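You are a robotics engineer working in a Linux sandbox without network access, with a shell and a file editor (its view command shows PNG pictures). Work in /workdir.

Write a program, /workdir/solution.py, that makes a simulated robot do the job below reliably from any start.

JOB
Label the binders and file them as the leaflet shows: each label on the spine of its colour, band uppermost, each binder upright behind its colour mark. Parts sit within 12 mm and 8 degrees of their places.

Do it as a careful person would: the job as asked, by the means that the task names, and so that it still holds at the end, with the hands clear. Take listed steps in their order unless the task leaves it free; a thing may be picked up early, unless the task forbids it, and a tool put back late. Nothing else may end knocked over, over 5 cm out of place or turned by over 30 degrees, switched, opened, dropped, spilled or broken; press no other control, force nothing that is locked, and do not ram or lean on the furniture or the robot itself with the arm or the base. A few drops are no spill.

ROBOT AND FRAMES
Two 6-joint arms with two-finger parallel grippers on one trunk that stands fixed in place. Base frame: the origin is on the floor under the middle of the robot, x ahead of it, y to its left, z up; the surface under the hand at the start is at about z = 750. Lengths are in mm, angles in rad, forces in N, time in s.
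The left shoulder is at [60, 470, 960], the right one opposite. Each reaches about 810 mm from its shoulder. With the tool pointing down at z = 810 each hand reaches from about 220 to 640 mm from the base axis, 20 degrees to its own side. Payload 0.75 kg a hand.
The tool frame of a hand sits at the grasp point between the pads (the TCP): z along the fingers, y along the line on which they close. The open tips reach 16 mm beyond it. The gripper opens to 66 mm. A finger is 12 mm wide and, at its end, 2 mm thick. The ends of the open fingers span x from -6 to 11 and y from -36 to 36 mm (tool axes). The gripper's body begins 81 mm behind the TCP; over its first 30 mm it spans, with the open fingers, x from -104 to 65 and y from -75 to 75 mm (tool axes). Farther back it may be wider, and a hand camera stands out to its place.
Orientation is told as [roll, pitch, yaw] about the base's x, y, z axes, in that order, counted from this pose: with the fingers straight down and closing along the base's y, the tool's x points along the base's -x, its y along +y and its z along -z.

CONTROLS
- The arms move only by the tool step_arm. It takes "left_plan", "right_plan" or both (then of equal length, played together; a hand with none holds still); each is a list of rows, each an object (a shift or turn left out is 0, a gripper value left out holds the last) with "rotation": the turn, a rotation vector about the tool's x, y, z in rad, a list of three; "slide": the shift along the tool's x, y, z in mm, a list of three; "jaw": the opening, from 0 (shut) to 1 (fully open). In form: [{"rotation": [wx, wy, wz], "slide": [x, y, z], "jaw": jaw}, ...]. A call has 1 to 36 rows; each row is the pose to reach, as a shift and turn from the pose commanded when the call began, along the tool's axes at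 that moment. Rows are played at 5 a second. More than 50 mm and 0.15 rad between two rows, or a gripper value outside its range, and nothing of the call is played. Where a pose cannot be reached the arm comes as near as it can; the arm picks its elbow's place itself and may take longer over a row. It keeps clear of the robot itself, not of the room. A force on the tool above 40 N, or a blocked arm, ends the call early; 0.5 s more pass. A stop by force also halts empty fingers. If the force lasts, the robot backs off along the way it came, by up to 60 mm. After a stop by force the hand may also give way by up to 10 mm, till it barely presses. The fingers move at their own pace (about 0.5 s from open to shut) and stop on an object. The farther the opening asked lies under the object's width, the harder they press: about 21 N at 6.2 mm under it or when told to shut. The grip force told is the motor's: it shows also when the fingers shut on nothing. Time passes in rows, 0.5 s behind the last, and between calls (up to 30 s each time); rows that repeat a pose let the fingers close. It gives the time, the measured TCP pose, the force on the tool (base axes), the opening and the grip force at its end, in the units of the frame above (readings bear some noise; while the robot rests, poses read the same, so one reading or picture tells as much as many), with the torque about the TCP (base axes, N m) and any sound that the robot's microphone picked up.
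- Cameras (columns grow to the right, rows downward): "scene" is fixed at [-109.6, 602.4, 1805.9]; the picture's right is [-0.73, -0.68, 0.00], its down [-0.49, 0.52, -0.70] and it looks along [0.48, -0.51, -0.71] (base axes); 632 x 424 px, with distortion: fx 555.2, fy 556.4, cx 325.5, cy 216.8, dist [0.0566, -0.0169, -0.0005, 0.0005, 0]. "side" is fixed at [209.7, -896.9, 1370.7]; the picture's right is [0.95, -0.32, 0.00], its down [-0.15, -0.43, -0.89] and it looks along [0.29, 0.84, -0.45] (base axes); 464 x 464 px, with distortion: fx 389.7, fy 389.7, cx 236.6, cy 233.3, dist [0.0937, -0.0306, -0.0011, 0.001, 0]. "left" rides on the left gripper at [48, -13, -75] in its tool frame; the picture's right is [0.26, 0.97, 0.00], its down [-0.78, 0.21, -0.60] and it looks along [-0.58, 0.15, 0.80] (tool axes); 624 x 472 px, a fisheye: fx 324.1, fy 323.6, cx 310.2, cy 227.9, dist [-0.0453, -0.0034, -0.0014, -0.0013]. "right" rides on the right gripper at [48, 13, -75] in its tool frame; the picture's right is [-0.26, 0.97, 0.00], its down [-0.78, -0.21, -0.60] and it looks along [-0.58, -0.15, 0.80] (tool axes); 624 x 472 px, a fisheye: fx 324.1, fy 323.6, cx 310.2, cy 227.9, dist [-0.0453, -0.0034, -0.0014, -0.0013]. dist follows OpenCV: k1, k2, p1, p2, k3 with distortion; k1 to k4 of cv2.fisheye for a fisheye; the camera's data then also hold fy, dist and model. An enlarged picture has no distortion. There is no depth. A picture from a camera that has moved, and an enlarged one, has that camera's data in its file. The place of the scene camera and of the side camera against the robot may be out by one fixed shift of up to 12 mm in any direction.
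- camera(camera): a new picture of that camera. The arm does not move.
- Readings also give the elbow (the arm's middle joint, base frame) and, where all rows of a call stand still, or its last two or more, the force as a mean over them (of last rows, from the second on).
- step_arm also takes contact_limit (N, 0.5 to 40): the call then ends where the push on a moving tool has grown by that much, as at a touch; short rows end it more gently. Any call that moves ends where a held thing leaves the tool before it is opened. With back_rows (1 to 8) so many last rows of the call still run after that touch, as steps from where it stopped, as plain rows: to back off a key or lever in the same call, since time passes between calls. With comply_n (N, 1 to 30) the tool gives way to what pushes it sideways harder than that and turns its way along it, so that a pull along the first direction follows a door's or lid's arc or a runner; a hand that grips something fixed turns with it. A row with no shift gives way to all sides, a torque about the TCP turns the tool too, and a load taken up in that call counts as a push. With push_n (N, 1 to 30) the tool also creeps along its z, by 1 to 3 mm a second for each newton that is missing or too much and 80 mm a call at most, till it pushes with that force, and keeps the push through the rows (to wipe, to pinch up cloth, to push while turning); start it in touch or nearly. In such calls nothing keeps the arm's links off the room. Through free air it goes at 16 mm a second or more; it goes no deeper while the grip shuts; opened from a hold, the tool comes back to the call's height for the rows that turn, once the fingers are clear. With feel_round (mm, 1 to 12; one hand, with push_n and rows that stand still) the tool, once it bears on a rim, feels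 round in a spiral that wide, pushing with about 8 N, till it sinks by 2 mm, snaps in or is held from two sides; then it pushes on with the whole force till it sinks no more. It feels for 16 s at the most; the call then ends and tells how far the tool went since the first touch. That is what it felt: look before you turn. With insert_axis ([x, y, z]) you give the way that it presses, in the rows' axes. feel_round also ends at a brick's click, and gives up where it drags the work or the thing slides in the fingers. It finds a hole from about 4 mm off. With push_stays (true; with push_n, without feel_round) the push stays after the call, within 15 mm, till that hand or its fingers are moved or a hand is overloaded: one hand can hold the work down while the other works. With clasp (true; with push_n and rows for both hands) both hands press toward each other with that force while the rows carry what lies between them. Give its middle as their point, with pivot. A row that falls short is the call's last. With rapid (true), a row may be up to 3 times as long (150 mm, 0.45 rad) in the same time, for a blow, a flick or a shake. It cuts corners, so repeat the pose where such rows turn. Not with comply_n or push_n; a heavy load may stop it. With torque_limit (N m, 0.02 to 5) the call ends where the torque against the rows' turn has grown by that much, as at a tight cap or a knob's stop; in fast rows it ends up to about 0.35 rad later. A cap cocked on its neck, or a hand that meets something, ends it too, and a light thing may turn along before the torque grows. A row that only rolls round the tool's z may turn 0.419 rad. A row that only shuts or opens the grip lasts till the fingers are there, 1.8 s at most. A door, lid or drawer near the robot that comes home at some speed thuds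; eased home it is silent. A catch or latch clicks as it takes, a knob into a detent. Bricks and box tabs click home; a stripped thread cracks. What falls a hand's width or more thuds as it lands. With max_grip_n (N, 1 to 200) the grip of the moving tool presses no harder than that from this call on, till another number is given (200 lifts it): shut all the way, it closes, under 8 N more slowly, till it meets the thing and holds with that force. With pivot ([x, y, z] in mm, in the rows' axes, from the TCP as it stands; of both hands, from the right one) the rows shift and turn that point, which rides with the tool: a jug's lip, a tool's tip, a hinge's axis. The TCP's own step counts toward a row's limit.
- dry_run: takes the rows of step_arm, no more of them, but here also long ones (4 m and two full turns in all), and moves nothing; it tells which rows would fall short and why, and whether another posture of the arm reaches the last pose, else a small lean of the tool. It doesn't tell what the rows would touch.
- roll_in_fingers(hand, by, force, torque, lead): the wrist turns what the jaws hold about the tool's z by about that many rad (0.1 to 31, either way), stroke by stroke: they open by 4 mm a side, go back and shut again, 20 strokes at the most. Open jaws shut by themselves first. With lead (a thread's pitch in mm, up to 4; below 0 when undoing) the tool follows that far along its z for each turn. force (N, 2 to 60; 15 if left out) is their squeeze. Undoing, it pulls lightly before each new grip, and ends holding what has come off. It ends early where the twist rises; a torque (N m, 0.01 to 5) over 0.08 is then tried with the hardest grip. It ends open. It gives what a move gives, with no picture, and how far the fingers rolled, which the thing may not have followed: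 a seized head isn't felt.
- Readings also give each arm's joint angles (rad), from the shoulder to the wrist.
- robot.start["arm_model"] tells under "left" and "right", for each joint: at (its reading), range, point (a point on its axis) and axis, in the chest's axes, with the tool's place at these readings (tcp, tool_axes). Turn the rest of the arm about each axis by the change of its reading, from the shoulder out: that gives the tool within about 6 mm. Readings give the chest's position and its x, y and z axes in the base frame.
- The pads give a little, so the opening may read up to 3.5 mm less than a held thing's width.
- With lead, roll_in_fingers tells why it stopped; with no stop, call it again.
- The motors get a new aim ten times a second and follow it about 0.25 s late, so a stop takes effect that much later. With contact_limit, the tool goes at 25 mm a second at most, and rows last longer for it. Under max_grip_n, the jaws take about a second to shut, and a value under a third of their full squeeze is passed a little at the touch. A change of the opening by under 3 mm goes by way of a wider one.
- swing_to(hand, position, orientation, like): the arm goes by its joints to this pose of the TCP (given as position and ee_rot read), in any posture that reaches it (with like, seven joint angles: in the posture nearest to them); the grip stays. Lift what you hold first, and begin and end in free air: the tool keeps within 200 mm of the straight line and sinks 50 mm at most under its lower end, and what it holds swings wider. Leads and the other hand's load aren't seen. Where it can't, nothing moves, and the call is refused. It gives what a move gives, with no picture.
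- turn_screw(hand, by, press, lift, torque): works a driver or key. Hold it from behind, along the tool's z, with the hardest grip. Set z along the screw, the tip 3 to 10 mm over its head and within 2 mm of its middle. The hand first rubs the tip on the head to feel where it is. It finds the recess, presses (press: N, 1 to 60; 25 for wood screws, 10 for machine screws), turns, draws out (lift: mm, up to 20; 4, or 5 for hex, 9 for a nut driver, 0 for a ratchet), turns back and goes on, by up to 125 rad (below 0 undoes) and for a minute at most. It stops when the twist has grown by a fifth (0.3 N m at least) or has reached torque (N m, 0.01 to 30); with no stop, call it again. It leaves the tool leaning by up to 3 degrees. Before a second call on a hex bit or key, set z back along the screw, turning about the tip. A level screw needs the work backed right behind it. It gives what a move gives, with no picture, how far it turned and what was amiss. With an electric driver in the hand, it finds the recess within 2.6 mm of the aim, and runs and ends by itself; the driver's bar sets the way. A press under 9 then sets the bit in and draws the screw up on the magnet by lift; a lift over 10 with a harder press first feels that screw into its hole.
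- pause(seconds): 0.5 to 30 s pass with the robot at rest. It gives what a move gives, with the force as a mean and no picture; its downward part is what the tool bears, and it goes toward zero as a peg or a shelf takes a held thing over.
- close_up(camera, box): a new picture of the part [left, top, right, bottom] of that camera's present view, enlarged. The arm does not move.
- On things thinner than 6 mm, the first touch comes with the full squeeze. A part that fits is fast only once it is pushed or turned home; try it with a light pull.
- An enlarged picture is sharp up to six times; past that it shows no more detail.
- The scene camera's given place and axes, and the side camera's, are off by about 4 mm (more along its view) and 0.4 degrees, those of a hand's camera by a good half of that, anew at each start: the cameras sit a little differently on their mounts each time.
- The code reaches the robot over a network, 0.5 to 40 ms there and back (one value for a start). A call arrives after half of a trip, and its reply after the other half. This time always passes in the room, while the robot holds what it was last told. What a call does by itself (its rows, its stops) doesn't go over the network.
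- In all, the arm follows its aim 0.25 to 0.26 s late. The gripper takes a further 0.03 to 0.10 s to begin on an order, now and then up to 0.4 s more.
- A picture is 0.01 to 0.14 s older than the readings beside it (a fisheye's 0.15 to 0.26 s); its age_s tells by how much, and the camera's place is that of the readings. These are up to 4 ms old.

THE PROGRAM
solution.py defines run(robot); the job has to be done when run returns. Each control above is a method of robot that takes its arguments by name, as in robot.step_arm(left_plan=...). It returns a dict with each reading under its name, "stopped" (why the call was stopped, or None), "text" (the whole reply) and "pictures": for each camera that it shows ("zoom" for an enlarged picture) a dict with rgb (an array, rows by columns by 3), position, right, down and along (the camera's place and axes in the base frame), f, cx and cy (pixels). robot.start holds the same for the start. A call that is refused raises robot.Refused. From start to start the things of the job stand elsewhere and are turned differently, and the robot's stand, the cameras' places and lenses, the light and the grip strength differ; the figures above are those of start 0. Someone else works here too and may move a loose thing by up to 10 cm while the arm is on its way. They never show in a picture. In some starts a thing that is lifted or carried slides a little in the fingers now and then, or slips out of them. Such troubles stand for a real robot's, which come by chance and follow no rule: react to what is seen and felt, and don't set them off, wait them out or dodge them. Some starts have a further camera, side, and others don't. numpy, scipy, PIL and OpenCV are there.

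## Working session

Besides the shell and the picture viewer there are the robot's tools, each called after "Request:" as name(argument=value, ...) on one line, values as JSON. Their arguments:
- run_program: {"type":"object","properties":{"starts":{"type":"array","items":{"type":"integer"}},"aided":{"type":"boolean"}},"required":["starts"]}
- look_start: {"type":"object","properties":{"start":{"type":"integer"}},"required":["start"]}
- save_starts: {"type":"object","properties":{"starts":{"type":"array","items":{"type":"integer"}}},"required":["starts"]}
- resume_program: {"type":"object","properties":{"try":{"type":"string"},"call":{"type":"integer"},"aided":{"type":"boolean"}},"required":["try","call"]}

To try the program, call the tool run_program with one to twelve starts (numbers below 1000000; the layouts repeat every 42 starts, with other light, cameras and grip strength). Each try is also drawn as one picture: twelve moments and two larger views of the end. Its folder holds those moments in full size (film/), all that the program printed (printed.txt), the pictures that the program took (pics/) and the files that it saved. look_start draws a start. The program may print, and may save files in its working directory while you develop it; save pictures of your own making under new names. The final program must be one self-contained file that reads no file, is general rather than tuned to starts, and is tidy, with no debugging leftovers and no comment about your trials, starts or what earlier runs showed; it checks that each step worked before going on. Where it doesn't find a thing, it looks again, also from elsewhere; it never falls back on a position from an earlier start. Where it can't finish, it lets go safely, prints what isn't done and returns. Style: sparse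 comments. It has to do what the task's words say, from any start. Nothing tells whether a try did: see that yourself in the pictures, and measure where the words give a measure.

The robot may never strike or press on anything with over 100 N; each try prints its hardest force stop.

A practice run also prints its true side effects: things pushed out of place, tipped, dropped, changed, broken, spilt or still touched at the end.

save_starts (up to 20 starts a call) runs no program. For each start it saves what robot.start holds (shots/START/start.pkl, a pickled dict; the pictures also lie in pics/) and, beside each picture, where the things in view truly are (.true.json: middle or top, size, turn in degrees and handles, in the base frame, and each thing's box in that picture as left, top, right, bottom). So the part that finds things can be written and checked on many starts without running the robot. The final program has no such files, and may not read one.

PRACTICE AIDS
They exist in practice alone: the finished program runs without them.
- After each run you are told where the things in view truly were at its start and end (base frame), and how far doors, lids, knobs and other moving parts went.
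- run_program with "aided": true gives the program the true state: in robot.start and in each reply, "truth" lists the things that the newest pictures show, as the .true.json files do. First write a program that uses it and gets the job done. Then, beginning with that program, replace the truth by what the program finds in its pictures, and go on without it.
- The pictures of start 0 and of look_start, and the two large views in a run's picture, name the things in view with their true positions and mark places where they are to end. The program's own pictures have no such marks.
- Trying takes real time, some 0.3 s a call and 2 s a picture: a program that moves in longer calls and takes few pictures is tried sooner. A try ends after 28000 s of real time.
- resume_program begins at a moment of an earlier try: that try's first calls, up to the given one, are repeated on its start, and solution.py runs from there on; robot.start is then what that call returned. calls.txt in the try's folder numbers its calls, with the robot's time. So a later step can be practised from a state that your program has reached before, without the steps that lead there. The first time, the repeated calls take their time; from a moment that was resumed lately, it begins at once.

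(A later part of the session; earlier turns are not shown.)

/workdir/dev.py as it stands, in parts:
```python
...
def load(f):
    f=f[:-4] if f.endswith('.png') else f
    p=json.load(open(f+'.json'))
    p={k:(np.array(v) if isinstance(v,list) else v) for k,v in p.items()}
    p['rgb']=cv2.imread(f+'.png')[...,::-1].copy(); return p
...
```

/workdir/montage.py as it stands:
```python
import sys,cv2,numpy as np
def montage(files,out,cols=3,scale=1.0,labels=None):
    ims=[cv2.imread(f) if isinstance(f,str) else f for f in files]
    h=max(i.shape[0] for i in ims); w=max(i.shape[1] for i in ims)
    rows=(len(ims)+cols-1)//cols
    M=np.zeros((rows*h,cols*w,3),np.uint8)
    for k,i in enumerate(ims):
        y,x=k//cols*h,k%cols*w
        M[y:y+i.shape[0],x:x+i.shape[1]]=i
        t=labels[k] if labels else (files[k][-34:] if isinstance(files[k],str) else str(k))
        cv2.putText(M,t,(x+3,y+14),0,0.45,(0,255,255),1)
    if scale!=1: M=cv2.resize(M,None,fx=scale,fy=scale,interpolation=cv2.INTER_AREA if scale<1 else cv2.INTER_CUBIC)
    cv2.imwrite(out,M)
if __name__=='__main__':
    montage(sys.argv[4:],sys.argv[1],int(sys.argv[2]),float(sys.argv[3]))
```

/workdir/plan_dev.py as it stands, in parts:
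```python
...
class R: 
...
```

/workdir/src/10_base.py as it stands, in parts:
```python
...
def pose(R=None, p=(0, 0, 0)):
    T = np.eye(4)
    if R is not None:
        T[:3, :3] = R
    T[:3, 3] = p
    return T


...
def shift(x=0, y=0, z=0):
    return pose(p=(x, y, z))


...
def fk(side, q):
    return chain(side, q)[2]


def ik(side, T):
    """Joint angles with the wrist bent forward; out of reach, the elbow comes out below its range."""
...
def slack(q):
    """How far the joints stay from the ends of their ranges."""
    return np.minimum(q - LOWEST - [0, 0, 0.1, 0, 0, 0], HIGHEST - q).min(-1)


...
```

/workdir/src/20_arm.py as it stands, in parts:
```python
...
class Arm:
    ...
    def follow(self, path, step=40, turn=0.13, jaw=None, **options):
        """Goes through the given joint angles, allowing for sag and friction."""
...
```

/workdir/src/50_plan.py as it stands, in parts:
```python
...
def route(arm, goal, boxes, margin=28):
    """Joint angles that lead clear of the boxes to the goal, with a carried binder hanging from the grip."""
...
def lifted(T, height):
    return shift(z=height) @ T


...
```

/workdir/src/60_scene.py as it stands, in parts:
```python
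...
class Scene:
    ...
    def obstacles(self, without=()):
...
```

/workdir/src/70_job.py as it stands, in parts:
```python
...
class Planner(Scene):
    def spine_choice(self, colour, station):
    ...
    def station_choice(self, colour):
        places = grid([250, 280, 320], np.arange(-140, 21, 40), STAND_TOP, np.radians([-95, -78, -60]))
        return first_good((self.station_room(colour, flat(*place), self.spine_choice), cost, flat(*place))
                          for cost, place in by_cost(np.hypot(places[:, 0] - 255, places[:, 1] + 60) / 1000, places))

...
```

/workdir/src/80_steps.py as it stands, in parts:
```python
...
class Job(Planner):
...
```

```bash
cd /workdir; cat src/80_steps.py src/90_dbg.py; cat dev.py plan_dev.py
```

```text
# -------------------------------------------------------------------- steps

class Job(Planner):

    def survey(self):
        for arm in self.arms.values():
            arm.anchor()
            self.calibrate(arm)
        self.find_block()
        self.align(self.right)
        self.find_holder()
        self.look_at_holder([self.right.pose])
        self.near_side = 1 if apply(inv(self.holder), SHOULDER['right'])[0] > 0 else -1
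        self.look_at_block(self.left)
        self.align(self.left)
        self.find_binders(LEAFLET_MARKS)
        places = np.array(list(self.binders.values()))
        self.sorter = flat(*places[:, :2, 3].mean(0), TABLE, np.median([yaw_of(T) for T in places]))

    def home_in(self, arm, goal, see, jaw=None, abreast=True, within=1.0):
        """Looks and corrects until the hand stands where goal() wants it; abreast puts the camera in the grip's plane."""
        aside = shift(y=-arm.mount[1, 3] * abreast)
        for _ in range(4):
            self.go(arm, goal() @ aside, jaw)
            if not see(arm.view(top=True)):
                return False
            far, angle = apart(arm.pose, goal() @ aside)
            DBG('  home', round(far, 1), round(np.degrees(angle), 1))
            if far < 12 and angle < 0.06:
                arm.settle(goal(), within)
                return True
        return False

    def shut(self, arm, low, high, back, what, force=200):
        """Closes the fingers; unless they meet something of the right width, it lets go again."""
        wide = arm.opening
        if not low <= arm.jaw(0, max_grip_n=force) <= high:
            show(arm, 'missed')
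            arm.jaw(wide, 2)
            arm.slide(back, step=15)
            raise Trouble(f'the fingers missed the {what}')

    def drag_holder(self, target):
        arm = self.right
        room, _, G = self.drag_choice(target)
        DBG('drag', room, self.holder[:2, 3], target[:2, 3], np.degrees(yaw_of(inv(self.holder) @ target)).round())
        if room <= 0:
            raise Trouble('the holder cannot be moved')
        if not self.home_in(arm, lambda: backed(self.holder @ G, 55), self.see_holder, 24, False, 2):
            raise Lost('holder')
        arm.creep(self.holder @ G)
        self.shut(arm, 1, 6, backed(arm.pose, 55), 'holder')
        try:
            arm.slide(target @ G, step=8)
        finally:
            show(arm, 'dragged', target @ G)
            self.holder = level(arm.pose @ inv(G), TABLE)
            self.seen_by.pop('holder')
            arm.release(24)
            arm.slide(backed(arm.pose, 55), step=15)
        if not self.look_at_holder():
            raise Lost('holder')
        tell('binder holder')

    def place_holder(self, colours):
        """Draws the holder nearer for the slots that are out of reach, and puts it back once those are filled."""
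        if self.home is not None and apart(self.holder, self.home)[0] > 35:
            target = shift(*(self.holder - self.home)[:3, 3] * 20 / apart(self.holder, self.home)[0]) @ self.home
            if all(self.filing_choice(c, target)[0] > (0.5, 0.15)[len(self.filed) >= 4] for c in colours[:2]) and self.drag_choice(target)[0] > 0:
                self.drag_holder(target)
        if self.filing_choice(colours[0], self.holder)[0] <= (0.3, 0.1)[len(self.filed) >= 4]:
            room, _, target = self.pull_choice(colours[:3])
            if room > 0:
                home = self.holder if self.home is None else self.home
                self.drag_holder(target)
                self.home = home

    def grip_binder(self, arm, colour, G, approach, opening):
        self.rest(self.other(arm))
        if not self.home_in(arm, lambda: approach(self.binders[colour] @ G), lambda view: self.see_standing(arm, view, colour),
                            opening, within=1.5):
            raise Lost(colour)
        binder = self.binders[colour]
        arm.creep(binder @ G, stage=32)
        show(arm, 'at binder', binder @ G)
        self.shut(arm, 18, 25, approach(binder @ G), f'{colour} binder')
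        off = G @ inv(arm.pose) @ self.binders.pop(colour)
        arm.load, arm.colour = inv(G) @ pose(rot(1, rotvec(off)[1]), off[:3, 3] * (1, 0, 1)), colour

    def set_down(self, arm, place):
        self.go(arm, lifted(place, 35) @ inv(arm.load))
        arm.settle(lifted(place, 12) @ inv(arm.load), 1.5)
        arm.slide(lifted(place, -2) @ inv(arm.load), step=5)
        show(arm, 'down', place @ inv(arm.load))
        colour = arm.colour
        self.binders[colour], self.seen_by[colour] = place, arm
        arm.release(24, 44)
        arm.slide(backed(arm.pose, 60), step=20)
        if not (self.see_binder(arm, arm.view(), colour) if spine_up(place) else self.look_at_upright(arm, colour)):
            raise Lost(colour)
        tell(colour + ' spine label', colour + ' binder')

    def bring(self, colour):
        """Carries a binder by its spine to where both hands can work on it."""
        room, _, station = self.station_choice(colour)
        DBG('station', room, station[:2, 3], np.degrees(yaw_of(station)).round())
        if room < -0.4:
            raise Trouble(f'there is no room to work on the {colour} binder')
        arm, G, way = self.spine_choice(colour, station)[2:]
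        planned = self.binders[colour]
        self.grip_binder(arm, colour, G, lambda T: lifted(T, 45), 36)
        arm.slide(*[shift(*(T - planned)[:3, 3]) @ arm.pose for T in way], step=20)
        self.set_down(arm, station)

    def take_label(self, colour):
        arm, G = self.label_choice(colour, self.binders[colour])[2:]

        def grip(height):
            return lifted(self.block @ label_place(self.labels[colour]) @ G, height)

        self.rest(self.other(arm))
        if not self.home_in(arm, lambda: grip(30), lambda view: self.see_block(arm, view), 30, False, 2):
            raise Lost('block')
        arm.settle(grip(0), 0.8, step=10)
        show(arm, 'at label', grip(0))
        self.shut(arm, 14, 20, grip(30), f'{colour} label', 8)
        arm.label, arm.colour = inv(arm.pose) @ self.block @ label_place(self.labels.pop(colour)), colour
        arm.slide(lifted(arm.pose, 45), step=8)

    def lay_label(self, colour, arm):
        def goal(height):
            return lifted(self.binders[colour] @ shift(LABEL_ON_SPINE) @ inv(arm.label), height)

        if not self.home_in(arm, lambda: goal(35), lambda view: self.see_binder(arm, view, colour), within=2):
            raise Lost(colour)
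        height = 7 + (arm.pose @ arm.label)[2, 3] - (arm.pose @ inv(TIP))[2, 3]
        arm.settle(goal(height), 1.5, 2, step=8)
        show(arm, 'over spine', goal(height))
        arm.release(30)
        self.laid.add(colour)
        arm.slide(lifted(arm.pose, 40), step=15, jaw=50)

    def press_label(self, colour):
        arm, G = self.right, self.press_choice(colour, self.binders[colour])[2]

        def label():
            return self.binders[colour] @ shift(LABEL_ON_SPINE)

        self.rest(self.left)
        self.go(arm, lifted(label() @ G, 60), jaw=50)
        view = arm.view()
        if not self.see_binder(arm, view, colour):
            raise Lost(colour)
        place = label() @ self.label_offset(arm, view, colour)
        arm.jaw(0, max_grip_n=200)
        for x in (0, -22, 22):
            spot = place @ shift(x) @ G
            arm.settle(lifted(spot, 8), 2)
            arm.slide(lifted(spot, -9), step=4)
            arm.send([arm.aim] * 3)
            show(arm, 'pressed', spot)
            arm.slide(lifted(spot, 8), step=10)
        arm.slide(lifted(place @ G, 60), step=20)
        arm.jaw(50)
        view = arm.view()
        if not self.see_binder(arm, view, colour):
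            raise Lost(colour)
        self.label_offset(arm, view, colour)
        self.stuck.add(colour); tell(colour + ' spine label', colour + ' binder')

    def stand_upright(self, colour):
        """Tips a binder up, or takes it by its top, and stands it where it can be taken for filing."""
        arm, binder = self.right, self.binders[colour]
        if spine_up(binder):
            G = self.tipping_choice(colour, binder)[2]
        else:
            G = best_of((self.top_room(colour, binder, G), abs(G[2, 3] + 84) / 200 + 0.1 * abs(G[2, 2]), G) for G in FILING_GRIPS)[2]
        room, _, place = self.upright_choice(colour, G)
        DBG('stand', room, (place @ TOP_EDGE)[:3, 3], np.degrees(yaw_of(place @ TOP_EDGE)).round())
        self.grip_binder(arm, colour, G, lambda T: backed(T, 60), 40)
        if spine_up(binder):
            binder = arm.pose @ arm.load
            arm.slide(*[tipped(binder, a) @ inv(arm.load) for a in TIPPING[1:]], step=20)
        arm.slide(lifted(arm.pose, 35), step=15)
        self.set_down(arm, place)

    def file(self, colour):
        arm = self.right
        room, _, G, entry = self.filing_choice(colour, self.holder)
        DBG('filing', room, G[2, 3] + 84, np.degrees(np.arcsin(-G[2, 2])).round(), entry)
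        if room <= 0:
            raise Trouble(f'the {colour} slot is out of reach')
        if self.top_room(colour, self.binders[colour], G) <= 0.1:
            return self.stand_upright(colour)
        self.grip_binder(arm, colour, G, lambda T: backed(T, 60), 40)
        arm.slide(lifted(arm.pose, 40), step=15)

        def way():
            return [T @ inv(arm.load) for T in entry_poses(self.holder, self.marks[colour], entry)]

        for _ in range(3):
            before = self.holder
            if not self.look_past_binder(way()[0]):
                raise Lost('holder')
            if apart(before, self.holder)[0] < 25 and self.home_in(arm, lambda: way()[0], lambda view: self.see_holder(view, glimpse=True), abreast=False):
                break
        else:
            raise Lost('holder')
        tell(colour + ' binder', 'binder holder')
        arm.creep(*way()[1:-2])
        arm.settle(way()[-3], 2, 2, step=12)
        show(arm, 'entering', way()[-3])
        arm.creep(*way()[-2:], lag=10)
        show(arm, 'down', way()[-1])
        self.filed.add(colour)
        arm.release(27)
        arm.slide(backed(arm.pose, 45), step=15)
        view = arm.view()
        self.see_holder(view, glimpse=True)
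        self.see_filed(view, colour); tell(colour + ' binder', 'binder holder', colour + ' spine label')

    def step(self, colour, later):
        """Does the next thing that this binder needs."""
        binder = self.binders.get(colour)
        holding = [arm for arm in self.arms.values() if arm.label is not None]
        if binder is None:
            self.find_binder(colour)
        elif holding:
            self.lay_label(colour, holding[0])
        elif not spine_up(binder):
            self.place_holder([colour, *later])
            self.file(colour)
        elif in_sorter(binder) or self.badly_placed(colour):
            self.place_holder([colour, *later])
            self.bring(colour)
        elif colour in self.labels:
            self.take_label(colour)
        elif colour not in self.laid:
            raise Trouble(f'the {colour} label is lost')
        elif colour not in self.stuck:
            self.press_label(colour)
        else:
            self.stand_upright(colour)

    def let_go(self, arm):
        """Stands a held binder on the table."""
        for place in islice(self.free_places(arm), 0, 30, 10):
            try:
                return self.set_down(arm, place)
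            except Trouble:
                if arm.load is None:
                    return

    def recover(self, trouble):
        for arm in self.arms.values():
            if arm.load is not None:
                self.let_go(arm)
        if isinstance(trouble, Slip) and trouble.thing == 'binder':
            self.last_seen[trouble.colour] = trouble.place
        elif isinstance(trouble, Lost):
            if trouble.name == 'holder':
                self.look_at_holder() or self.find_holder()
            elif trouble.name == 'block':
                self.look_at_block(self.right)
            else:
                self.last_seen[trouble.name] = self.binders.pop(trouble.name)

    def work(self):
        self.survey()
        order = sorted(LEAFLET_MARKS, key=lambda colour: self.marks[colour] * self.near_side)
        for colour in order:
            DBG('=====', colour)
            troubles = 0
            for _ in range(24):
                if colour in self.filed or troubles > 3:
                    break
                try:
                    self.step(colour, [c for c in order if c != colour and c not in self.filed])
                except Trouble as trouble:
                    troubles += 1
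                    note(self, trouble)
                    try:
                        self.recover(trouble)
                    except Trouble as more:
                        note(self, more)
        for arm in self.arms.values():
            self.rest(arm)


import pickle, time
np.set_printoptions(precision=1, suppress=True, linewidth=170)
def truth(r): return {t['name']:t for t in r.get('truth',[])}
def show(A,tag='',goal=None):
    r,h=A.reply,A.side
    extra=[l for l in r['text'].split('\n') if not l.startswith(('t:','left_','right_','chest','left joints','right joints','stopped'))]
    e='' if goal is None else f"e {A.pose[:3,3]-goal[:3,3]} {np.degrees(apart(A.pose,goal)[1]):.1f}"
    DBG(tag,h[0],r['t'],A.pose[:3,3],e,'F',A.force,'o',A.opening,r[h+'_finger_force'],(r['stopped'] or '')[:90],extra or '')
OUT=open('dbg.txt','w') if __name__!='__main__' and 'workdir' not in __import__('os').getcwd()[-8:] else None; LOG=[]; TRUE={}; VERBOSE=True
def DBG(*a,view=None,fit=None,arm=None,name=None):
    extra=''
    if view is not None:
        LOG.append(dict(tag=a,pic={k:v for k,v in view.lens.items() if k!='rgb'},n=getattr(view,'n',None),side=arm.side,q=arm.q,error=arm.error.copy(),doubt=arm.doubt.copy(),opening=arm.opening,mount=arm.mount,load=arm.load,place=fit.place,x=fit.x,edges=fit.edges.astype('f4'),shown=fit.shown,agree=fit.agree,true=dict(TRUE),name=name))
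        t=TRUE.get(name)
        if t: extra=f"| err {fit.place[:2,3]-t['centre'][:2]} {np.degrees(wrap(yaw_of(fit.place)-np.radians(t['yaw']+(0 if 'holder' in name else 90)))):.1f}"
        extra+=f" #{view.n}"
    print(*a,extra,file=OUT,flush=True)
class Spy:
    def __init__(s,robot): s.r=robot; s.start=robot.start; s.Refused=robot.Refused; s.n=0; TRUE.update(truth(robot.start))
    def __getattr__(s,k):
        def call(**kw):
            s.n+=1; r=getattr(s.r,k)(**kw)
            if k=='camera':
                TRUE.update(truth(r))
                for p in r['pictures'].values(): p['n']=s.n
            return r
        return call
View.n=property(lambda v:v.lens.get('n'))
def tell(*names):
    DBG('   true',*[(n,TRUE[n]['centre'],TRUE[n]['yaw'],TRUE[n]['tilt']) for n in names if n in TRUE])
def dump(): pickle.dump(LOG,open('log.pkl','wb'))
def snapshot(S,name):
    import copy
    st={k:v for k,v in S.__dict__.items() if k not in('robot','arms','left','right','seen_by')}
    st['arms']={k:{a:b for a,b in A.__dict__.items() if a not in('robot','reply')} for k,A in S.arms.items()}
    st['seen_by']={k:A.side for k,A in S.seen_by.items()}; st['n']=S.robot.n
    pickle.dump(st,open(name,'wb'))
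def note(S,e):
    import traceback
    where='>'.join(f.name for f in traceback.extract_tb(e.__traceback__)[1:])
    DBG('!!!!!',e,where,'call',S.robot.n); print('!',S.robot.n,e,where[5:60])
    for A in S.arms.values(): show(A,'   at')
    snapshot(S,f'state{S.robot.n}.pkl')
import json,glob,os,sys
for _f in sorted(glob.glob('/workdir/src/[1-9]0_*.py')): exec(compile(open(_f).read(),_f,'exec'))
def project0(p,P):
    d=np.atleast_2d(P)-p['position']; x,y,z=d@p['right'],d@p['down'],d@p['along']
    if p.get('model')=='fisheye':
        r=np.hypot(x,y)+1e-9; t=np.arctan2(r,z); k=p['dist']; g=t*(1+k[0]*t**2+k[1]*t**4+k[2]*t**6+k[3]*t**8)/r; u,v=x*g,y*g
    else:
        u,v=x/z,y/z
        if 'dist' in p:
            k=p['dist']; r2=u*u+v*v; g=1+k[0]*r2+k[1]*r2**2+k[4]*r2**3
            u,v=u*g+2*k[2]*u*v+k[3]*(r2+2*u*u),v*g+k[2]*(r2+2*v*v)+2*k[3]*u*v
    return np.c_[p['f']*u+p['cx'],p.get('fy',p['f'])*v+p['cy']]
def load(f):
    f=f[:-4] if f.endswith('.png') else f
    p=json.load(open(f+'.json'))
    p={k:(np.array(v) if isinstance(v,list) else v) for k,v in p.items()}
    p['rgb']=cv2.imread(f+'.png')[...,::-1].copy(); return p
def rectify(p,T,xr,yr,s,grid=10,gamma=1):
    A,B=np.meshgrid(np.arange(xr[0],xr[1],1/s),np.arange(yr[1],yr[0],-1/s))
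    P=np.c_[A.ravel(),B.ravel(),0*A.ravel()]@T[:3,:3].T+T[:3,3]
    u=project0(p,P).astype('f4').reshape(*A.shape,2)
    im=cv2.remap(p['rgb'],u[...,0],u[...,1],cv2.INTER_CUBIC)[...,::-1]
    im=(255*(im/255.)**gamma).astype('u1').copy()
    if grid:
      for x in range(int(np.ceil(xr[0]/grid)*grid),xr[1],grid):
        c=int(round((x-xr[0])*s)); im[::6,c]=(255,255,0); cv2.putText(im,str(x),(c+1,im.shape[0]-4),0,.33,(255,255,255),1)
      for y in range(int(np.ceil(yr[0]/grid)*grid),yr[1],grid):
        c=min(int(round((yr[1]-y)*s)),im.shape[0]-1); im[c,::6]=(255,255,0); cv2.putText(im,str(y),(1,c-1),0,.33,(255,255,255),1)
    return im
def truths(s):
    T={}
    for f in glob.glob(f'/workdir/shots/{s}/pics/*.true.json'):
        for t in json.load(open(f))['things']: T[t['name']]=t
    return T
def sheet(ims,cols,out='v/a.png',scale=1):
    h=max(i.shape[0] for i in ims); w=max(i.shape[1] for i in ims); S=np.zeros((h*-(-len(ims)//cols),w*cols,3),'u1')
    for k,i in enumerate(ims): S[k//cols*h:k//cols*h+i.shape[0],k%cols*w:k%cols*w+i.shape[1]]=i
    cv2.imwrite(out,S if scale==1 else cv2.resize(S,None,fx=scale,fy=scale,interpolation=cv2.INTER_AREA))
def overlay(v,T,E,f=None,s=1,gamma=.7,im=None):
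    if im is None: im=cv2.resize((255*(v.lens['rgb'][...,::-1]/255.)**gamma).astype('u1'),None,fx=s,fy=s,interpolation=cv2.INTER_CUBIC)
    for k,u in enumerate(v.project(apply(T,E[:,:3]))):
        if f is None or f.shown[k]: cv2.circle(im,tuple(((u+.5)*s).astype(int)),1 if s>1 else 0,(0,255,0) if f is None or f.agree[k] else (255,0,255),-1 if s>1 else 2)
    return im
def logview(d,e):
    p=dict(e['pic']); p['rgb']=cv2.imread(picfile(d,e['n']))[...,::-1].copy()
    v=View(p); v.cover_fingers(e['mount'],e['opening']); return v
def trueplace(t,n):
    if 'holder' in n: return flat(*t['centre'][:2],750,np.radians(t['yaw']))
    return flat(*t['centre'][:2],BLOCK_TOP if 'block' in n else t['foot_top_z'][1],np.radians(t['yaw']+90))

def picfile(d,n):
    calls=[int(l.split()[0]) for l in open(d+'/calls.txt') if l.split()[-1:]==['camera']]
    fs=[f for f in sorted(glob.glob(d+'/pics/*.png'),key=lambda f:int(os.path.basename(f).split('_')[0])) if '/000_' not in f]
    return fs[calls.index(n)]
def fitview(d,e,s=1):
    v=logview(d,e)
    class F: shown=e['shown']; agree=e['agree']
    x=e['x'] if len(e['x'])==15 else np.zeros(15)
    T=fk(e['side'],e['q']+e['error'][:6]+x[:6]); T[:3,3]=fk(e['side'],e['q'])[:3,3]+e['error'][6:]+x[6:9]
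    im=overlay(v,inv(T@e['mount'])@e['place'],e['edges'],F,s)
    cv2.putText(im,f"{d.split('start')[1]} #{e['n']} "+' '.join(str(t) for t in e['tag'][:5]),(5,15),0,.5,(255,255,255),1); return im
def fits(*specs,cols=2,scale=1):
    """specs: (run, start, call numbers or negative log indices)"""
    ims=[]
    for r,s,*ns in specs:
        d=glob.glob(f'/workdir/runs/{r:03d}_start{s}*')[0] if not os.path.exists(f'/workdir/runs/{r:03d}_start{s}') else f'/workdir/runs/{r:03d}_start{s}'
        L=pickle.load(open(d+'/log.pkl','rb'))
        for n in ns:
            es=[L[n]] if n<0 else [e for e in L if e['n']==n][:1]
            ims+= [fitview(d,e) for e in es] or [cv2.imread(picfile(d,n))]
    sheet(ims,cols,scale=scale)
class FA(Arm):
    def __init__(s,e):
        s.side=e['side']; s.q=e['q']; s.error=e['error']; s.doubt=e['doubt']; s.mount=e['mount']; s.opening=e['opening']; s.load=e['load']; s.label=None
exec(open('/workdir/dev.py').read())
import time
class R: 
    def __init__(s,n): s.start=pickle.load(open(f'/workdir/shots/{n}/start.pkl','rb'))
def truejob(s):
    T=truths(s); J=Job(R(s)); J.holder=trueplace(T['binder holder'],'holder')
    J.block=trueplace(T['label block'],'block') if 'label block' in T else None
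    for c in LEAFLET_MARKS:
        if c+' binder' in T: J.binders[c]=trueplace(T[c+' binder'],'b')
        if c+' spine label' in T and J.block is not None: J.labels[c]=int(round(apply(inv(J.block),T[c+' spine label']['centre'])[1]/36.3+2.5))
    return J
np.set_printoptions(precision=2)
def prep(s,k=0):
    J=truejob(s); J.near_side = 1 if apply(inv(J.holder), SHOULDER['right'])[0] > 0 else -1
    order=sorted(LEAFLET_MARKS, key=lambda c: J.marks[c]*J.near_side); c=order[k]; J.filed=set(order[:k]); J.left.q=J.left.ik(REST['left'])
    f=J.filing_choice(c,J.holder)
    if f[0]<.3: J.holder=J.pull_choice(order[k:k+3])[2]
    st=J.station_choice(c); J.binders[c]=st[2]
    G=J.tipping_choice(c,st[2])[2]; u=J.upright_choice(c,G)
    G2,entry=J.filing_choice(c,J.holder)[2:]; A=J.right; A.load=inv(G2); A.opening=21.4; A.colour=c; J.binders.pop(c); A.q=A.ik(lifted(u[2]@G2,40))
    near=entry_poses(J.holder,J.marks[c],entry)[0]@G2
    v=viewpoint_with_load(A,near,moved(J.holder, holder_edges()[::3]), J.holder_blockers(J.holder),J.obstacles(),[],0)
    return J,A,near,v,st,G,u
```

View /workdir/start0/pics/000_scene.png

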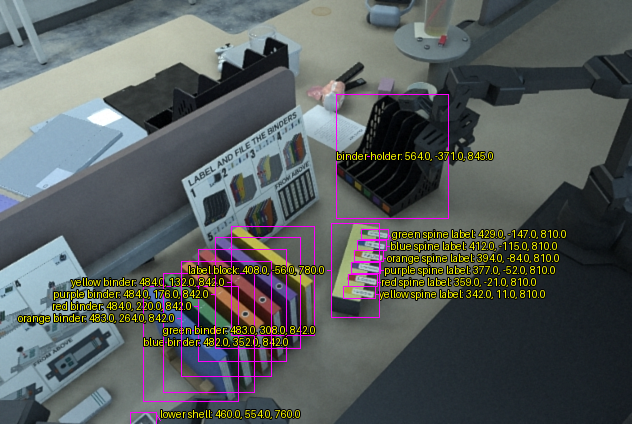

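```bash
cd /workdir; ls runs | tail -30; ls runs/026_start1 | head -30; nproc; free -g; cat last.sh; cat /tmp/h.py
```

```text
019_start28
020_start34
021_start13
021_start2
021_start34
021_start8
022_start2
022_start34
023_start16
023_start20
023_start7
024_start16
024_start20
024_start7
025_start1
025_start10
025_start2
025_start20
025_start25
025_start3
025_start5
025_start7
026_start1
026_start10
026_start2
026_start20
026_start25
026_start3
026_start5
026_start7
calls.txt
dbg.txt
film
film.png
log.pkl
pics
printed.txt
solution.py
state101.pkl
state110.pkl
state120.pkl
state129.pkl
state138.pkl
state147.pkl
state160.pkl
state175.pkl
state190.pkl
state205.pkl
state217.pkl
state232.pkl
state247.pkl
state262.pkl
state274.pkl
state289.pkl
state304.pkl
state319.pkl
state44.pkl
state53.pkl
state62.pkl
state71.pkl
2
               total        used        free      shared  buff/cache   available
Mem:               3           0           3           0           0           3
Swap:              0           0           0
#!/bin/bash
# montage of the newest run's own pictures
d=$(ls -d runs/* | tail -1); echo $d
python3 montage.py v/a.png ${1:-3} ${2:-1} $(ls $d/pics/*.png | grep -v '/000_' | tail -n +${3:-1} | head -n ${4:-99})
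exec(open('/workdir/plan_dev.py').read())
def DBG(*a,**k): global LAST; LAST=a
for s in range(40):
  out=[]
  for k in (0,5):
    try:
        J,A,near,v,st,G,u=prep(s,k); t=time.time(); q0=A.q
        w=route(A,A.ik(v),J.obstacles()); A.q=A.ik(v); w2=route(A,A.ik(near),J.obstacles())
        out.append(f"st {st[0]:.1f} up {u[0]:.1f} see {LAST[2]}>{LAST[3]} dq {np.abs(LAST[5]).max():.0f} way {len(w)},{len(w2)} L {np.abs(np.diff(np.vstack([q0,w]),axis=0)).max(1).sum():.1f} {time.time()-t:.1f}s")
    except Trouble as e: out.append(str(e))
  print(s,' | '.join(out))
```

```bash
cd /workdir; sed -n 1,75p runs/026_start1/dbg.txt | cut -c1-220; grep -n -A14 "===== yellow" runs/026_start1/dbg.txt | cut -c1-200
```

```text
mount left [ 0.9 -2.4  2.4] 0.73 
mount right [-0.2 -0.3  0.3] 0.52 
mount right [-0.  -0.3  0. ] 0.71 
block True 404 0.97 1 | err [3.7 2. ] 0.0 #14
block False 409 0.99 2 | err [0.3 2. ] -0.9 #17
error right [-16.1  -0.4  -6.8  43.4  14.7   6.6   0.2  -0.2   0.8] 14.579330403005228 
holder 21 392 0.68 0 | err [0.2 0.4] -0.6 #20
holder 4 91 0.47 1 | err [ 0.4 -0.6] -0.2 #23
holder 10 111 0.57 2 | err [ 1.3 -0.6] 1.6 #23
block False 258 0.64 1 | err [-2.1  9.1] -3.7 #26
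block False 411 0.99 2 | err [-0.2  3.1] -3.0 #29
error left [-11.3  -1.5   2.6  38.3 -11.7 -11.6  -0.2   1.2   0.9] 14.980210647125006 
binder red 21 127 0.73 32 65 0 | err [-2.5  5. ] -1.4 #32
binder blue 21 127 0.68 32 53 0 | err [1.2 5.2] -1.8 #32
binder yellow 21 147 0.92 32 79 0 | err [-6.2  7.4] -1.4 #32
binder green 21 136 0.72 25 68 0 | err [-0.   6.8] -2.1 #32
binder purple 21 122 0.87 32 61 0 | err [-4.1  6.3] -1.6 #32
binder orange 21 180 0.96 31 107 0 | err [-0.3  6.4] -2.0 #32
===== orange 
drag 1 [ 564.3 -376.6] [ 476.5 -396.1] -0.0 
holder 4 77 0.33 7 | err [-47.1 -32. ] 4.5 #35
holder 10 140 0.56 2 | err [-40.6 -12. ] 2.2 #35
  home 28.3 1.4 
holder 4 137 0.61 0 | err [-40.4 -11.3] 1.8 #38
  home 1.0 0.7 
missed r 56.3 [ 461.8 -374.3  815.1]  F [-0.4 -0.2 -0.4] o 0.0 22.8   
!!!!! the fingers missed the holder step>place_holder>drag_holder>shut call 44 
   at l 40.9 [ 321.1  309.  1249.5]  F [ 0.1  0.7 -4.6] o 65.9 0.1   
   at r 59.0 [ 470.8 -412.3  853. ]  F [-1.4  0.2 -4.5] o 24.1 0.1   
drag 1 [ 570.6 -353.3] [ 468.2 -376.6] 0.0 
holder 4 139 0.62 0 | err [-40.5 -11.2] 1.8 #47
  home 1.7 0.1 
missed r 64.9 [ 461.3 -373.8  815.9]  F [ 4.  -0.2 -1.1] o 0.0 25.9   
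!!!!! the fingers missed the holder step>place_holder>drag_holder>shut call 53 
   at l 40.9 [ 321.1  309.  1249.5]  F [ 0.1  0.7 -4.6] o 65.9 0.1   
   at r 67.3 [ 469.7 -411.5  853.2]  F [-1.5  0.7 -4.7] o 24.1 0.0   
drag 1 [ 570.5 -353.2] [ 482.7 -373.1] -0.0 
holder 4 147 0.64 0 | err [-40.4 -11.1] 1.7 #56
  home 1.4 0.3 
missed r 73.4 [ 460.8 -373.1  814.2]  F [ 3.  -0.6 -0.5] o 0.0 25.4   
!!!!! the fingers missed the holder step>place_holder>drag_holder>shut call 62 
   at l 40.9 [ 321.1  309.  1249.5]  F [ 0.1  0.7 -4.6] o 65.9 0.1   
   at r 76.3 [ 468.8 -411.2  852.1]  F [-1.4  1.1 -3.9] o 24.1 0.0   
drag 1 [ 570.6 -353.1] [ 482.8 -372.9] 0.0 
holder 4 146 0.64 0 | err [-40.2 -11. ] 1.7 #65
  home 0.7 0.2 
missed r 82.2 [ 461.1 -373.9  815.1]  F [ 3.3 -0.3 -2.4] o 0.0 25.6   
!!!!! the fingers missed the holder step>place_holder>drag_holder>shut call 71 
   at l 40.9 [ 321.1  309.  1249.5]  F [ 0.1  0.7 -4.6] o 65.9 0.1   
   at r 84.6 [ 469.5 -413.5  854.7]  F [-0.8  0.8 -3.8] o 24.1 0.1   
===== purple 
drag 1 [ 570.8 -353. ] [ 468.3 -376.1] -0.0 
holder 4 145 0.62 0 | err [-40.1 -10.8] 1.7 #74
  home 2.2 0.3 
missed r 92.2 [ 460.5 -372.5  812.7]  F [-0.4 -0.5 -0.1] o 0.0 25.4   
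!!!!! the fingers missed the holder step>place_holder>drag_holder>shut call 82 
   at l 40.9 [ 321.1  309.  1249.5]  F [ 0.1  0.7 -4.6] o 65.9 0.1   
   at r 94.6 [ 468.6 -411.2  848.2]  F [-0.7  1.1 -4.6] o 24.1 0.1   
drag 1 [ 570.9 -352.8] [ 468.5 -376. ] -0.0 
holder 4 139 0.62 0 | err [-40.2 -11.1] 1.8 #85
  home 1.5 0.2 
missed r 101.0 [ 460.5 -373.8  812.9]  F [0.3 0.1 1.2] o 0.0 26.2   
!!!!! the fingers missed the holder step>place_holder>drag_holder>shut call 91 
   at l 40.9 [ 321.1  309.  1249.5]  F [ 0.1  0.7 -4.6] o 65.9 0.1   
   at r 103.5 [ 468.3 -411.7  847.6]  F [-1.9  0.2 -4.7] o 24.1 0.1   
drag 1 [ 570.8 -353.1] [ 468.4 -376.3] 0.0 
holder 4 141 0.63 0 | err [-40.1 -10.8] 1.7 #94
  home 2.8 0.5 
missed r 110.1 [ 460.  -372.   814.6]  F [-3.1  1.4 -0.5] o 0.0 25.6   
!!!!! the fingers missed the holder step>place_holder>drag_holder>shut call 101 
   at l 40.9 [ 321.1  309.  1249.5]  F [ 0.1  0.7 -4.6] o 65.9 0.1   
   at r 112.5 [ 469.9 -410.5  850.9]  F [ 0.2  0.5 -3.6] o 24.1 0.0   
drag 1 [ 570.9 -352.8] [ 468.5 -376. ] 0.0 
holder 4 137 0.62 0 | err [-40.1 -10.9] 1.7 #104
  home 1.5 0.3 
109:===== yellow 
110-station 0.7784283127016359 [280. -60.] -95.0 
111-binder yellow 4 62 0.93 32 17 1 | err [-3.   6.3] -1.7 #151
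112-  home 86.4 6.3 
113-binder yellow 4 53 0.91 22 11 0 | err [-2.9  6.5] -1.8 #154
114-  home 82.4 5.9 
115-binder yellow 4 53 0.95 20 13 0 | err [-2.7  6.4] -1.8 #157
116-  home 82.4 5.9 
117-binder yellow 4 50 0.91 20 11 0 | err [-2.7  6.4] -1.9 #160
118-  home 82.2 6.0 
119-!!!!! the yellow binder is not where it was step>bring>grip_binder call 160 
120-   at l 169.5 [ 396.2  218.4 1018.9]  F [-6.2  4.7 -2.8] o 36.0 0.1   
121-   at r 161.2 [ 333.  -469.8 1179.8]  F [-1.  -1.9 -5.1] o 24.1 0.0   
122-binder yellow 21 148 0.91 32 79 0 | err [-9.8  8. ] -1.2 #163
123-station 0.7784339637931494 [280. -60.] -95.0 
```

```bash
cd /workdir; cat >> plan_dev.py <<'EOF'

def restore(run,s,n):
    st=pickle.load(open(f'/workdir/runs/{run:03d}_start{s}/state{n}.pkl','rb')); J=Job(R(s%40))
    for k,v in st.items():
        if k=='arms':
            for side,d in v.items(): J.arms[side].__dict__.update(d)
        elif k=='seen_by': J.seen_by={a:J.arms[b] for a,b in v.items()}
        elif k!='n': setattr(J,k,v)
    return J
EOF
cat > /tmp/a.py <<'EOF'
exec(open('/workdir/plan_dev.py').read())
J=restore(26,1,160)
A=J.left
st=J.station_choice('yellow')[2]
room,cost,arm,G,way=J.spine_choice('yellow',st)
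print(room,arm.side,G,J.binders['yellow'])
goal=lifted(J.binders['yellow']@G,45)@shift(y=-A.mount[1,3])
print(goal[:3,3],A.ik(goal),slack(A.ik(goal)),A.q,A.aim[:3,3],A.bias)
print(route(A,A.ik(goal),J.obstacles()))
EOF
python3 /tmp/a.py; sed -n 146,162p runs/026_start1/calls.txt | cut -c1-250
```

```text
1.0 left [[-0.96  0.    0.3  -0.99]
 [ 0.    1.    0.    0.  ]
 [-0.3   0.   -0.96 -7.29]
 [ 0.    0.    0.    1.  ]] [[  0.99   0.15   0.   438.33]
 [ -0.15   0.99   0.   163.4 ]
 [  0.     0.     1.   926.  ]
 [  0.     0.     0.     1.  ]]
[439.19 175.34 963.71] [-0.72  0.29  1.54  0.15  1.07 -0.63] 0.9226809547018214 [-0.72  0.07  1.65  0.16  1.21 -0.71] [444.49 172.02 972.49] [0. 0. 0. 0. 0. 0.]
[[-0.72  0.29  1.54  0.15  1.07 -0.63]]
146 155.8 s step_arm
147 157.3 s step_arm
148 161.2 s step_arm
149 163.1 s step_arm
150 164.1 s pause
151 164.2 s camera
152 164.9 s step_arm
153 165.9 s pause
154 165.9 s camera
155 166.7 s step_arm
156 167.7 s pause
157 167.7 s camera
158 168.5 s step_arm
159 169.5 s pause
160 169.5 s camera
161 171.5 s step_arm
162 172.5 s pause
```

```bash
cd /workdir; cp solution.py /tmp/sol_keep.py; cat > solution.py <<'EOF'
def run(robot):
    print(robot.start['text']); print(robot.start['stopped'])
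EOF
```

```text
(no output)
```

Request:
resume_program(try="026_start1", call=149)

```text
start 1: the program ran to its end; ended at 163 s after 0 calls; force stops 0; side effects: none; picture: runs/027_start1/film.png
truly, at the start (base frame, mm): binder holder middle [563.0, -376.0, 845.0], turned 13.0 degrees; red binder middle [451.0, 245.0, 842.0], turned -97.0 degrees; red spine label middle [460.0, -51.0, 810.0], turned -54.0 degrees; blue binder middle [467.0, 376.0, 842.0], turned -97.0 degrees; blue spine label middle [523.0, -138.0, 810.0], turned -54.0 degrees; yellow binder middle [441.0, 157.0, 842.0], turned -97.0 degrees; yellow spine label middle [439.0, -21.0, 810.0], turned -54.0 degrees; green binder middle [462.0, 332.0, 842.0], turned -97.0 degrees; green spine label middle [544.0, -168.0, 810.0], turned -54.0 degrees; purple binder middle [446.0, 201.0, 842.0], turned -97.0 degrees; purple spine label middle [481.0, -80.0, 810.0], turned -54.0 degrees; orange binder middle [456.0, 288.0, 842.0], turned -97.0 degrees; orange spine label middle [502.0, -109.0, 810.0], turned -54.0 degrees; label block middle [512.0, -80.0, 780.0], turned -54.0 degrees; slotted sorter middle [454.0, 267.0, 775.0], turned -97.0 degrees
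truly, at the end (base frame, mm): binder holder middle [611.0, -342.0, 845.0], turned 11.0 degrees; red binder middle [451.0, 245.0, 842.0], turned -97.0 degrees; red spine label middle [460.0, -51.0, 810.0], turned -54.0 degrees; blue binder middle [467.0, 376.0, 842.0], turned -97.0 degrees; blue spine label middle [523.0, -138.0, 810.0], turned -54.0 degrees; yellow binder middle [441.0, 157.0, 842.0], turned -97.0 degrees; yellow spine label middle [439.0, -21.0, 810.0], turned -54.0 degrees; green binder middle [462.0, 332.0, 842.0], turned -97.0 degrees; green spine label middle [544.0, -168.0, 810.0], turned -54.0 degrees; purple binder middle [446.0, 201.0, 842.0], turned -97.0 degrees; purple spine label middle [481.0, -80.0, 810.0], turned -54.0 degrees; orange binder middle [456.0, 288.0, 842.0], turned -97.0 degrees; orange spine label middle [502.0, -109.0, 810.0], turned -54.0 degrees; slotted sorter middle [454.0, 267.0, 775.0], turned -97.0 degrees; label block middle [512.0, -80.0, 780.0], turned -54.0 degrees; leaflet middle [726.0, -22.0, 889.0], turned -78.0 degrees
t: 163.1
left_position: [387.7, 218.5, 1016.3]
left_ee_rot: [-0.009, -0.256, -0.035]
left_wrist_force: [0.7, -0.1, 2.4]
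left_moment: [-0.01, 0.03, -0.04]
left_opening: 36.0
left_finger_force: 0.0
left_joint angles: [0.73, 0.054, 0.0, 1.672, -0.166, 1.216, 0.735]
left_elbow: [116.0, 419.0, 1256.2]
right_position: [334.5, -472.7, 1180.8]
right_ee_rot: [-0.03, -0.222, -0.001]
right_wrist_force: [0.2, -1.2, -4.3]
right_moment: [0.05, -0.1, 0.1]
right_opening: 24.1
right_finger_force: 0.1
right_joint angles: [0.014, -0.351, 0.0, 1.532, -0.033, 1.738, 0.009]
right_elbow: [13.1, -471.1, 1262.1]
left joints allow a turn about the tool's z of: [3.665, -2.269]
chest position: [-0.1, -0.1, 960.1]
chest axes: [[1.0, 0.0, 0.0], [0.0, 1.0, 0.0], [0.0, 0.0, 1.0]]
None
```

```bash
cd /workdir; cat > /tmp/a.py <<'EOF'
exec(open('/workdir/plan_dev.py').read())
J=restore(26,1,147)
A=J.left
print(A.pose[:3,3],fk('left',A.q)[:3,3],A.aim[:3,3],A.q,ik('left',A.aim))
st=J.station_choice('yellow')[2]
room,cost,arm,G,way=J.spine_choice('yellow',st)
goal=lifted(J.binders['yellow']@G,45)@shift(y=-A.mount[1,3])
w=route(A,A.ik(goal),J.obstacles()); print(w)
A.send=lambda aims,jaw=None: print(len(aims),np.array(aims)[:,:3,3])
A.follow(w)
EOF
python3 /tmp/a.py; sed -n 26,34p runs/026_start1/calls.txt; python3 - <<'EOF'
import pickle,numpy as np
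L=pickle.load(open('/workdir/runs/026_start1/log.pkl','rb'))
for e in L:
    if e['side']=='left' and e['n']<165: print(e['n'],e['q'].round(2))
EOF
```

```text
[ 321.11  308.96 1249.45] [ 318.1  306.5 1247.9] [ 362.78  278.77 1202.16] [-0.59  0.01  0.89  0.04  2.19 -0.64] [-0.58  0.04  1.03  0.02  1.95 -0.54]
[[-0.72  0.27  1.56  0.15  1.07 -0.65]]
7 [[ 382.07  261.17 1172.89]
 [ 398.91  243.95 1141.25]
 [ 412.14  228.33 1109.59]
 [ 422.84  212.89 1075.03]
 [ 430.    198.8  1039.99]
 [ 433.7   185.41 1002.65]
 [ 433.46  174.07  966.67]]
26 29.2 s camera
27 35.3 s step_arm
28 36.3 s pause
29 36.3 s camera
30 39.9 s step_arm
31 40.9 s pause
32 40.9 s camera
33 48.8 s step_arm
34 49.8 s pause
26 [-1.12  0.41  1.1   0.41  1.4  -0.09]
29 [-0.38  0.36  1.41 -1.05  1.15 -1.73]
32 [-0.59  0.01  0.89  0.04  2.19 -0.64]
32 [-0.59  0.01  0.89  0.04  2.19 -0.64]
32 [-0.59  0.01  0.89  0.04  2.19 -0.64]
32 [-0.59  0.01  0.89  0.04  2.19 -0.64]
32 [-0.59  0.01  0.89  0.04  2.19 -0.64]
32 [-0.59  0.01  0.89  0.04  2.19 -0.64]
151 [-0.73  0.06  1.67  0.17  1.21 -0.74]
154 [-0.72  0.07  1.66  0.16  1.21 -0.71]
157 [-0.72  0.07  1.65  0.16  1.21 -0.71]
160 [-0.72  0.07  1.65  0.16  1.21 -0.71]
163 [-0.58 -0.    0.89  0.04  2.19 -0.63]
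```

```bash
cd /workdir; cat > solution.py <<'EOF'
def run(robot):
    print(robot.start['text'][-700:]); print(robot.start['stopped']); print(list(robot.start))
EOF
```

```text
(no output)
```

Request:
resume_program(try="026_start1", call=30)

```text
start 1: the program ran to its end; ended at 40 s after 0 calls; force stops 0; side effects: none; picture: runs/028_start1/film.png
truly, at the start (base frame, mm): binder holder middle [563.0, -376.0, 845.0], turned 13.0 degrees; red binder middle [451.0, 245.0, 842.0], turned -97.0 degrees; red spine label middle [460.0, -51.0, 810.0], turned -54.0 degrees; blue binder middle [467.0, 376.0, 842.0], turned -97.0 degrees; blue spine label middle [523.0, -138.0, 810.0], turned -54.0 degrees; yellow binder middle [441.0, 157.0, 842.0], turned -97.0 degrees; yellow spine label middle [439.0, -21.0, 810.0], turned -54.0 degrees; green binder middle [462.0, 332.0, 842.0], turned -97.0 degrees; green spine label middle [544.0, -168.0, 810.0], turned -54.0 degrees; purple binder middle [446.0, 201.0, 842.0], turned -97.0 degrees; purple spine label middle [481.0, -80.0, 810.0], turned -54.0 degrees; orange binder middle [456.0, 288.0, 842.0], turned -97.0 degrees; orange spine label middle [502.0, -109.0, 810.0], turned -54.0 degrees; label block middle [512.0, -80.0, 780.0], turned -54.0 degrees; slotted sorter middle [454.0, 267.0, 775.0], turned -97.0 degrees
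truly, at the end (base frame, mm): binder holder middle [563.0, -376.0, 845.0], turned 13.0 degrees; red binder middle [451.0, 245.0, 842.0], turned -97.0 degrees; red spine label middle [460.0, -51.0, 810.0], turned -54.0 degrees; blue binder middle [467.0, 376.0, 842.0], turned -97.0 degrees; blue spine label middle [523.0, -138.0, 810.0], turned -54.0 degrees; yellow binder middle [441.0, 157.0, 842.0], turned -97.0 degrees; yellow spine label middle [439.0, -21.0, 810.0], turned -54.0 degrees; green binder middle [462.0, 332.0, 842.0], turned -97.0 degrees; green spine label middle [544.0, -168.0, 810.0], turned -54.0 degrees; purple binder middle [446.0, 201.0, 842.0], turned -97.0 degrees; purple spine label middle [481.0, -80.0, 810.0], turned -54.0 degrees; orange binder middle [456.0, 288.0, 842.0], turned -97.0 degrees; orange spine label middle [502.0, -109.0, 810.0], turned -54.0 degrees; label block middle [512.0, -80.0, 780.0], turned -54.0 degrees; leaflet middle [726.0, -22.0, 889.0], turned -78.0 degrees
0.011, -0.057, 0.082]
left_wrist_force: [-0.7, 0.8, -5.4]
left_moment: [-0.05, -0.01, 0.08]
left_opening: 65.9
left_finger_force: 0.0
left_joint angles: [0.583, 0.007, 0.0, 0.894, -0.033, 2.19, 0.644]
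left_elbow: [111.0, 436.0, 1260.2]
right_position: [457.4, -202.9, 1038.4]
right_ee_rot: [-0.913, 0.538, 0.934]
right_wrist_force: [-2.4, -3.8, -0.4]
right_moment: [0.06, -0.01, -0.04]
right_opening: 65.9
right_finger_force: 0.1
right_joint angles: [0.929, 0.586, 0.0, 1.096, -0.958, 1.824, -0.347]
right_elbow: [189.1, -297.1, 1177.1]
left joints allow a turn about the tool's z of: [3.665, -2.269]
chest position: [-0.1, -0.1, 960.1]
chest axes: [[1.0, 0.0, 0.0], [0.0, 1.0, 0.0], [0.0, 0.0, 1.0]]
None
['stopped', 'text', 't', 'left_position', 'left_ee_rot', 'left_wrist_force', 'left_moment', 'left_opening', 'left_finger_force', 'left_joint angles', 'left_elbow', 'right_position', 'right_ee_rot', 'right_wrist_force', 'right_moment', 'right_opening', 'right_finger_force', 'right_joint angles', 'right_elbow', "left joints allow a turn about the tool's z of", 'chest position', 'chest axes', 'pictures', 'arm_model']
```

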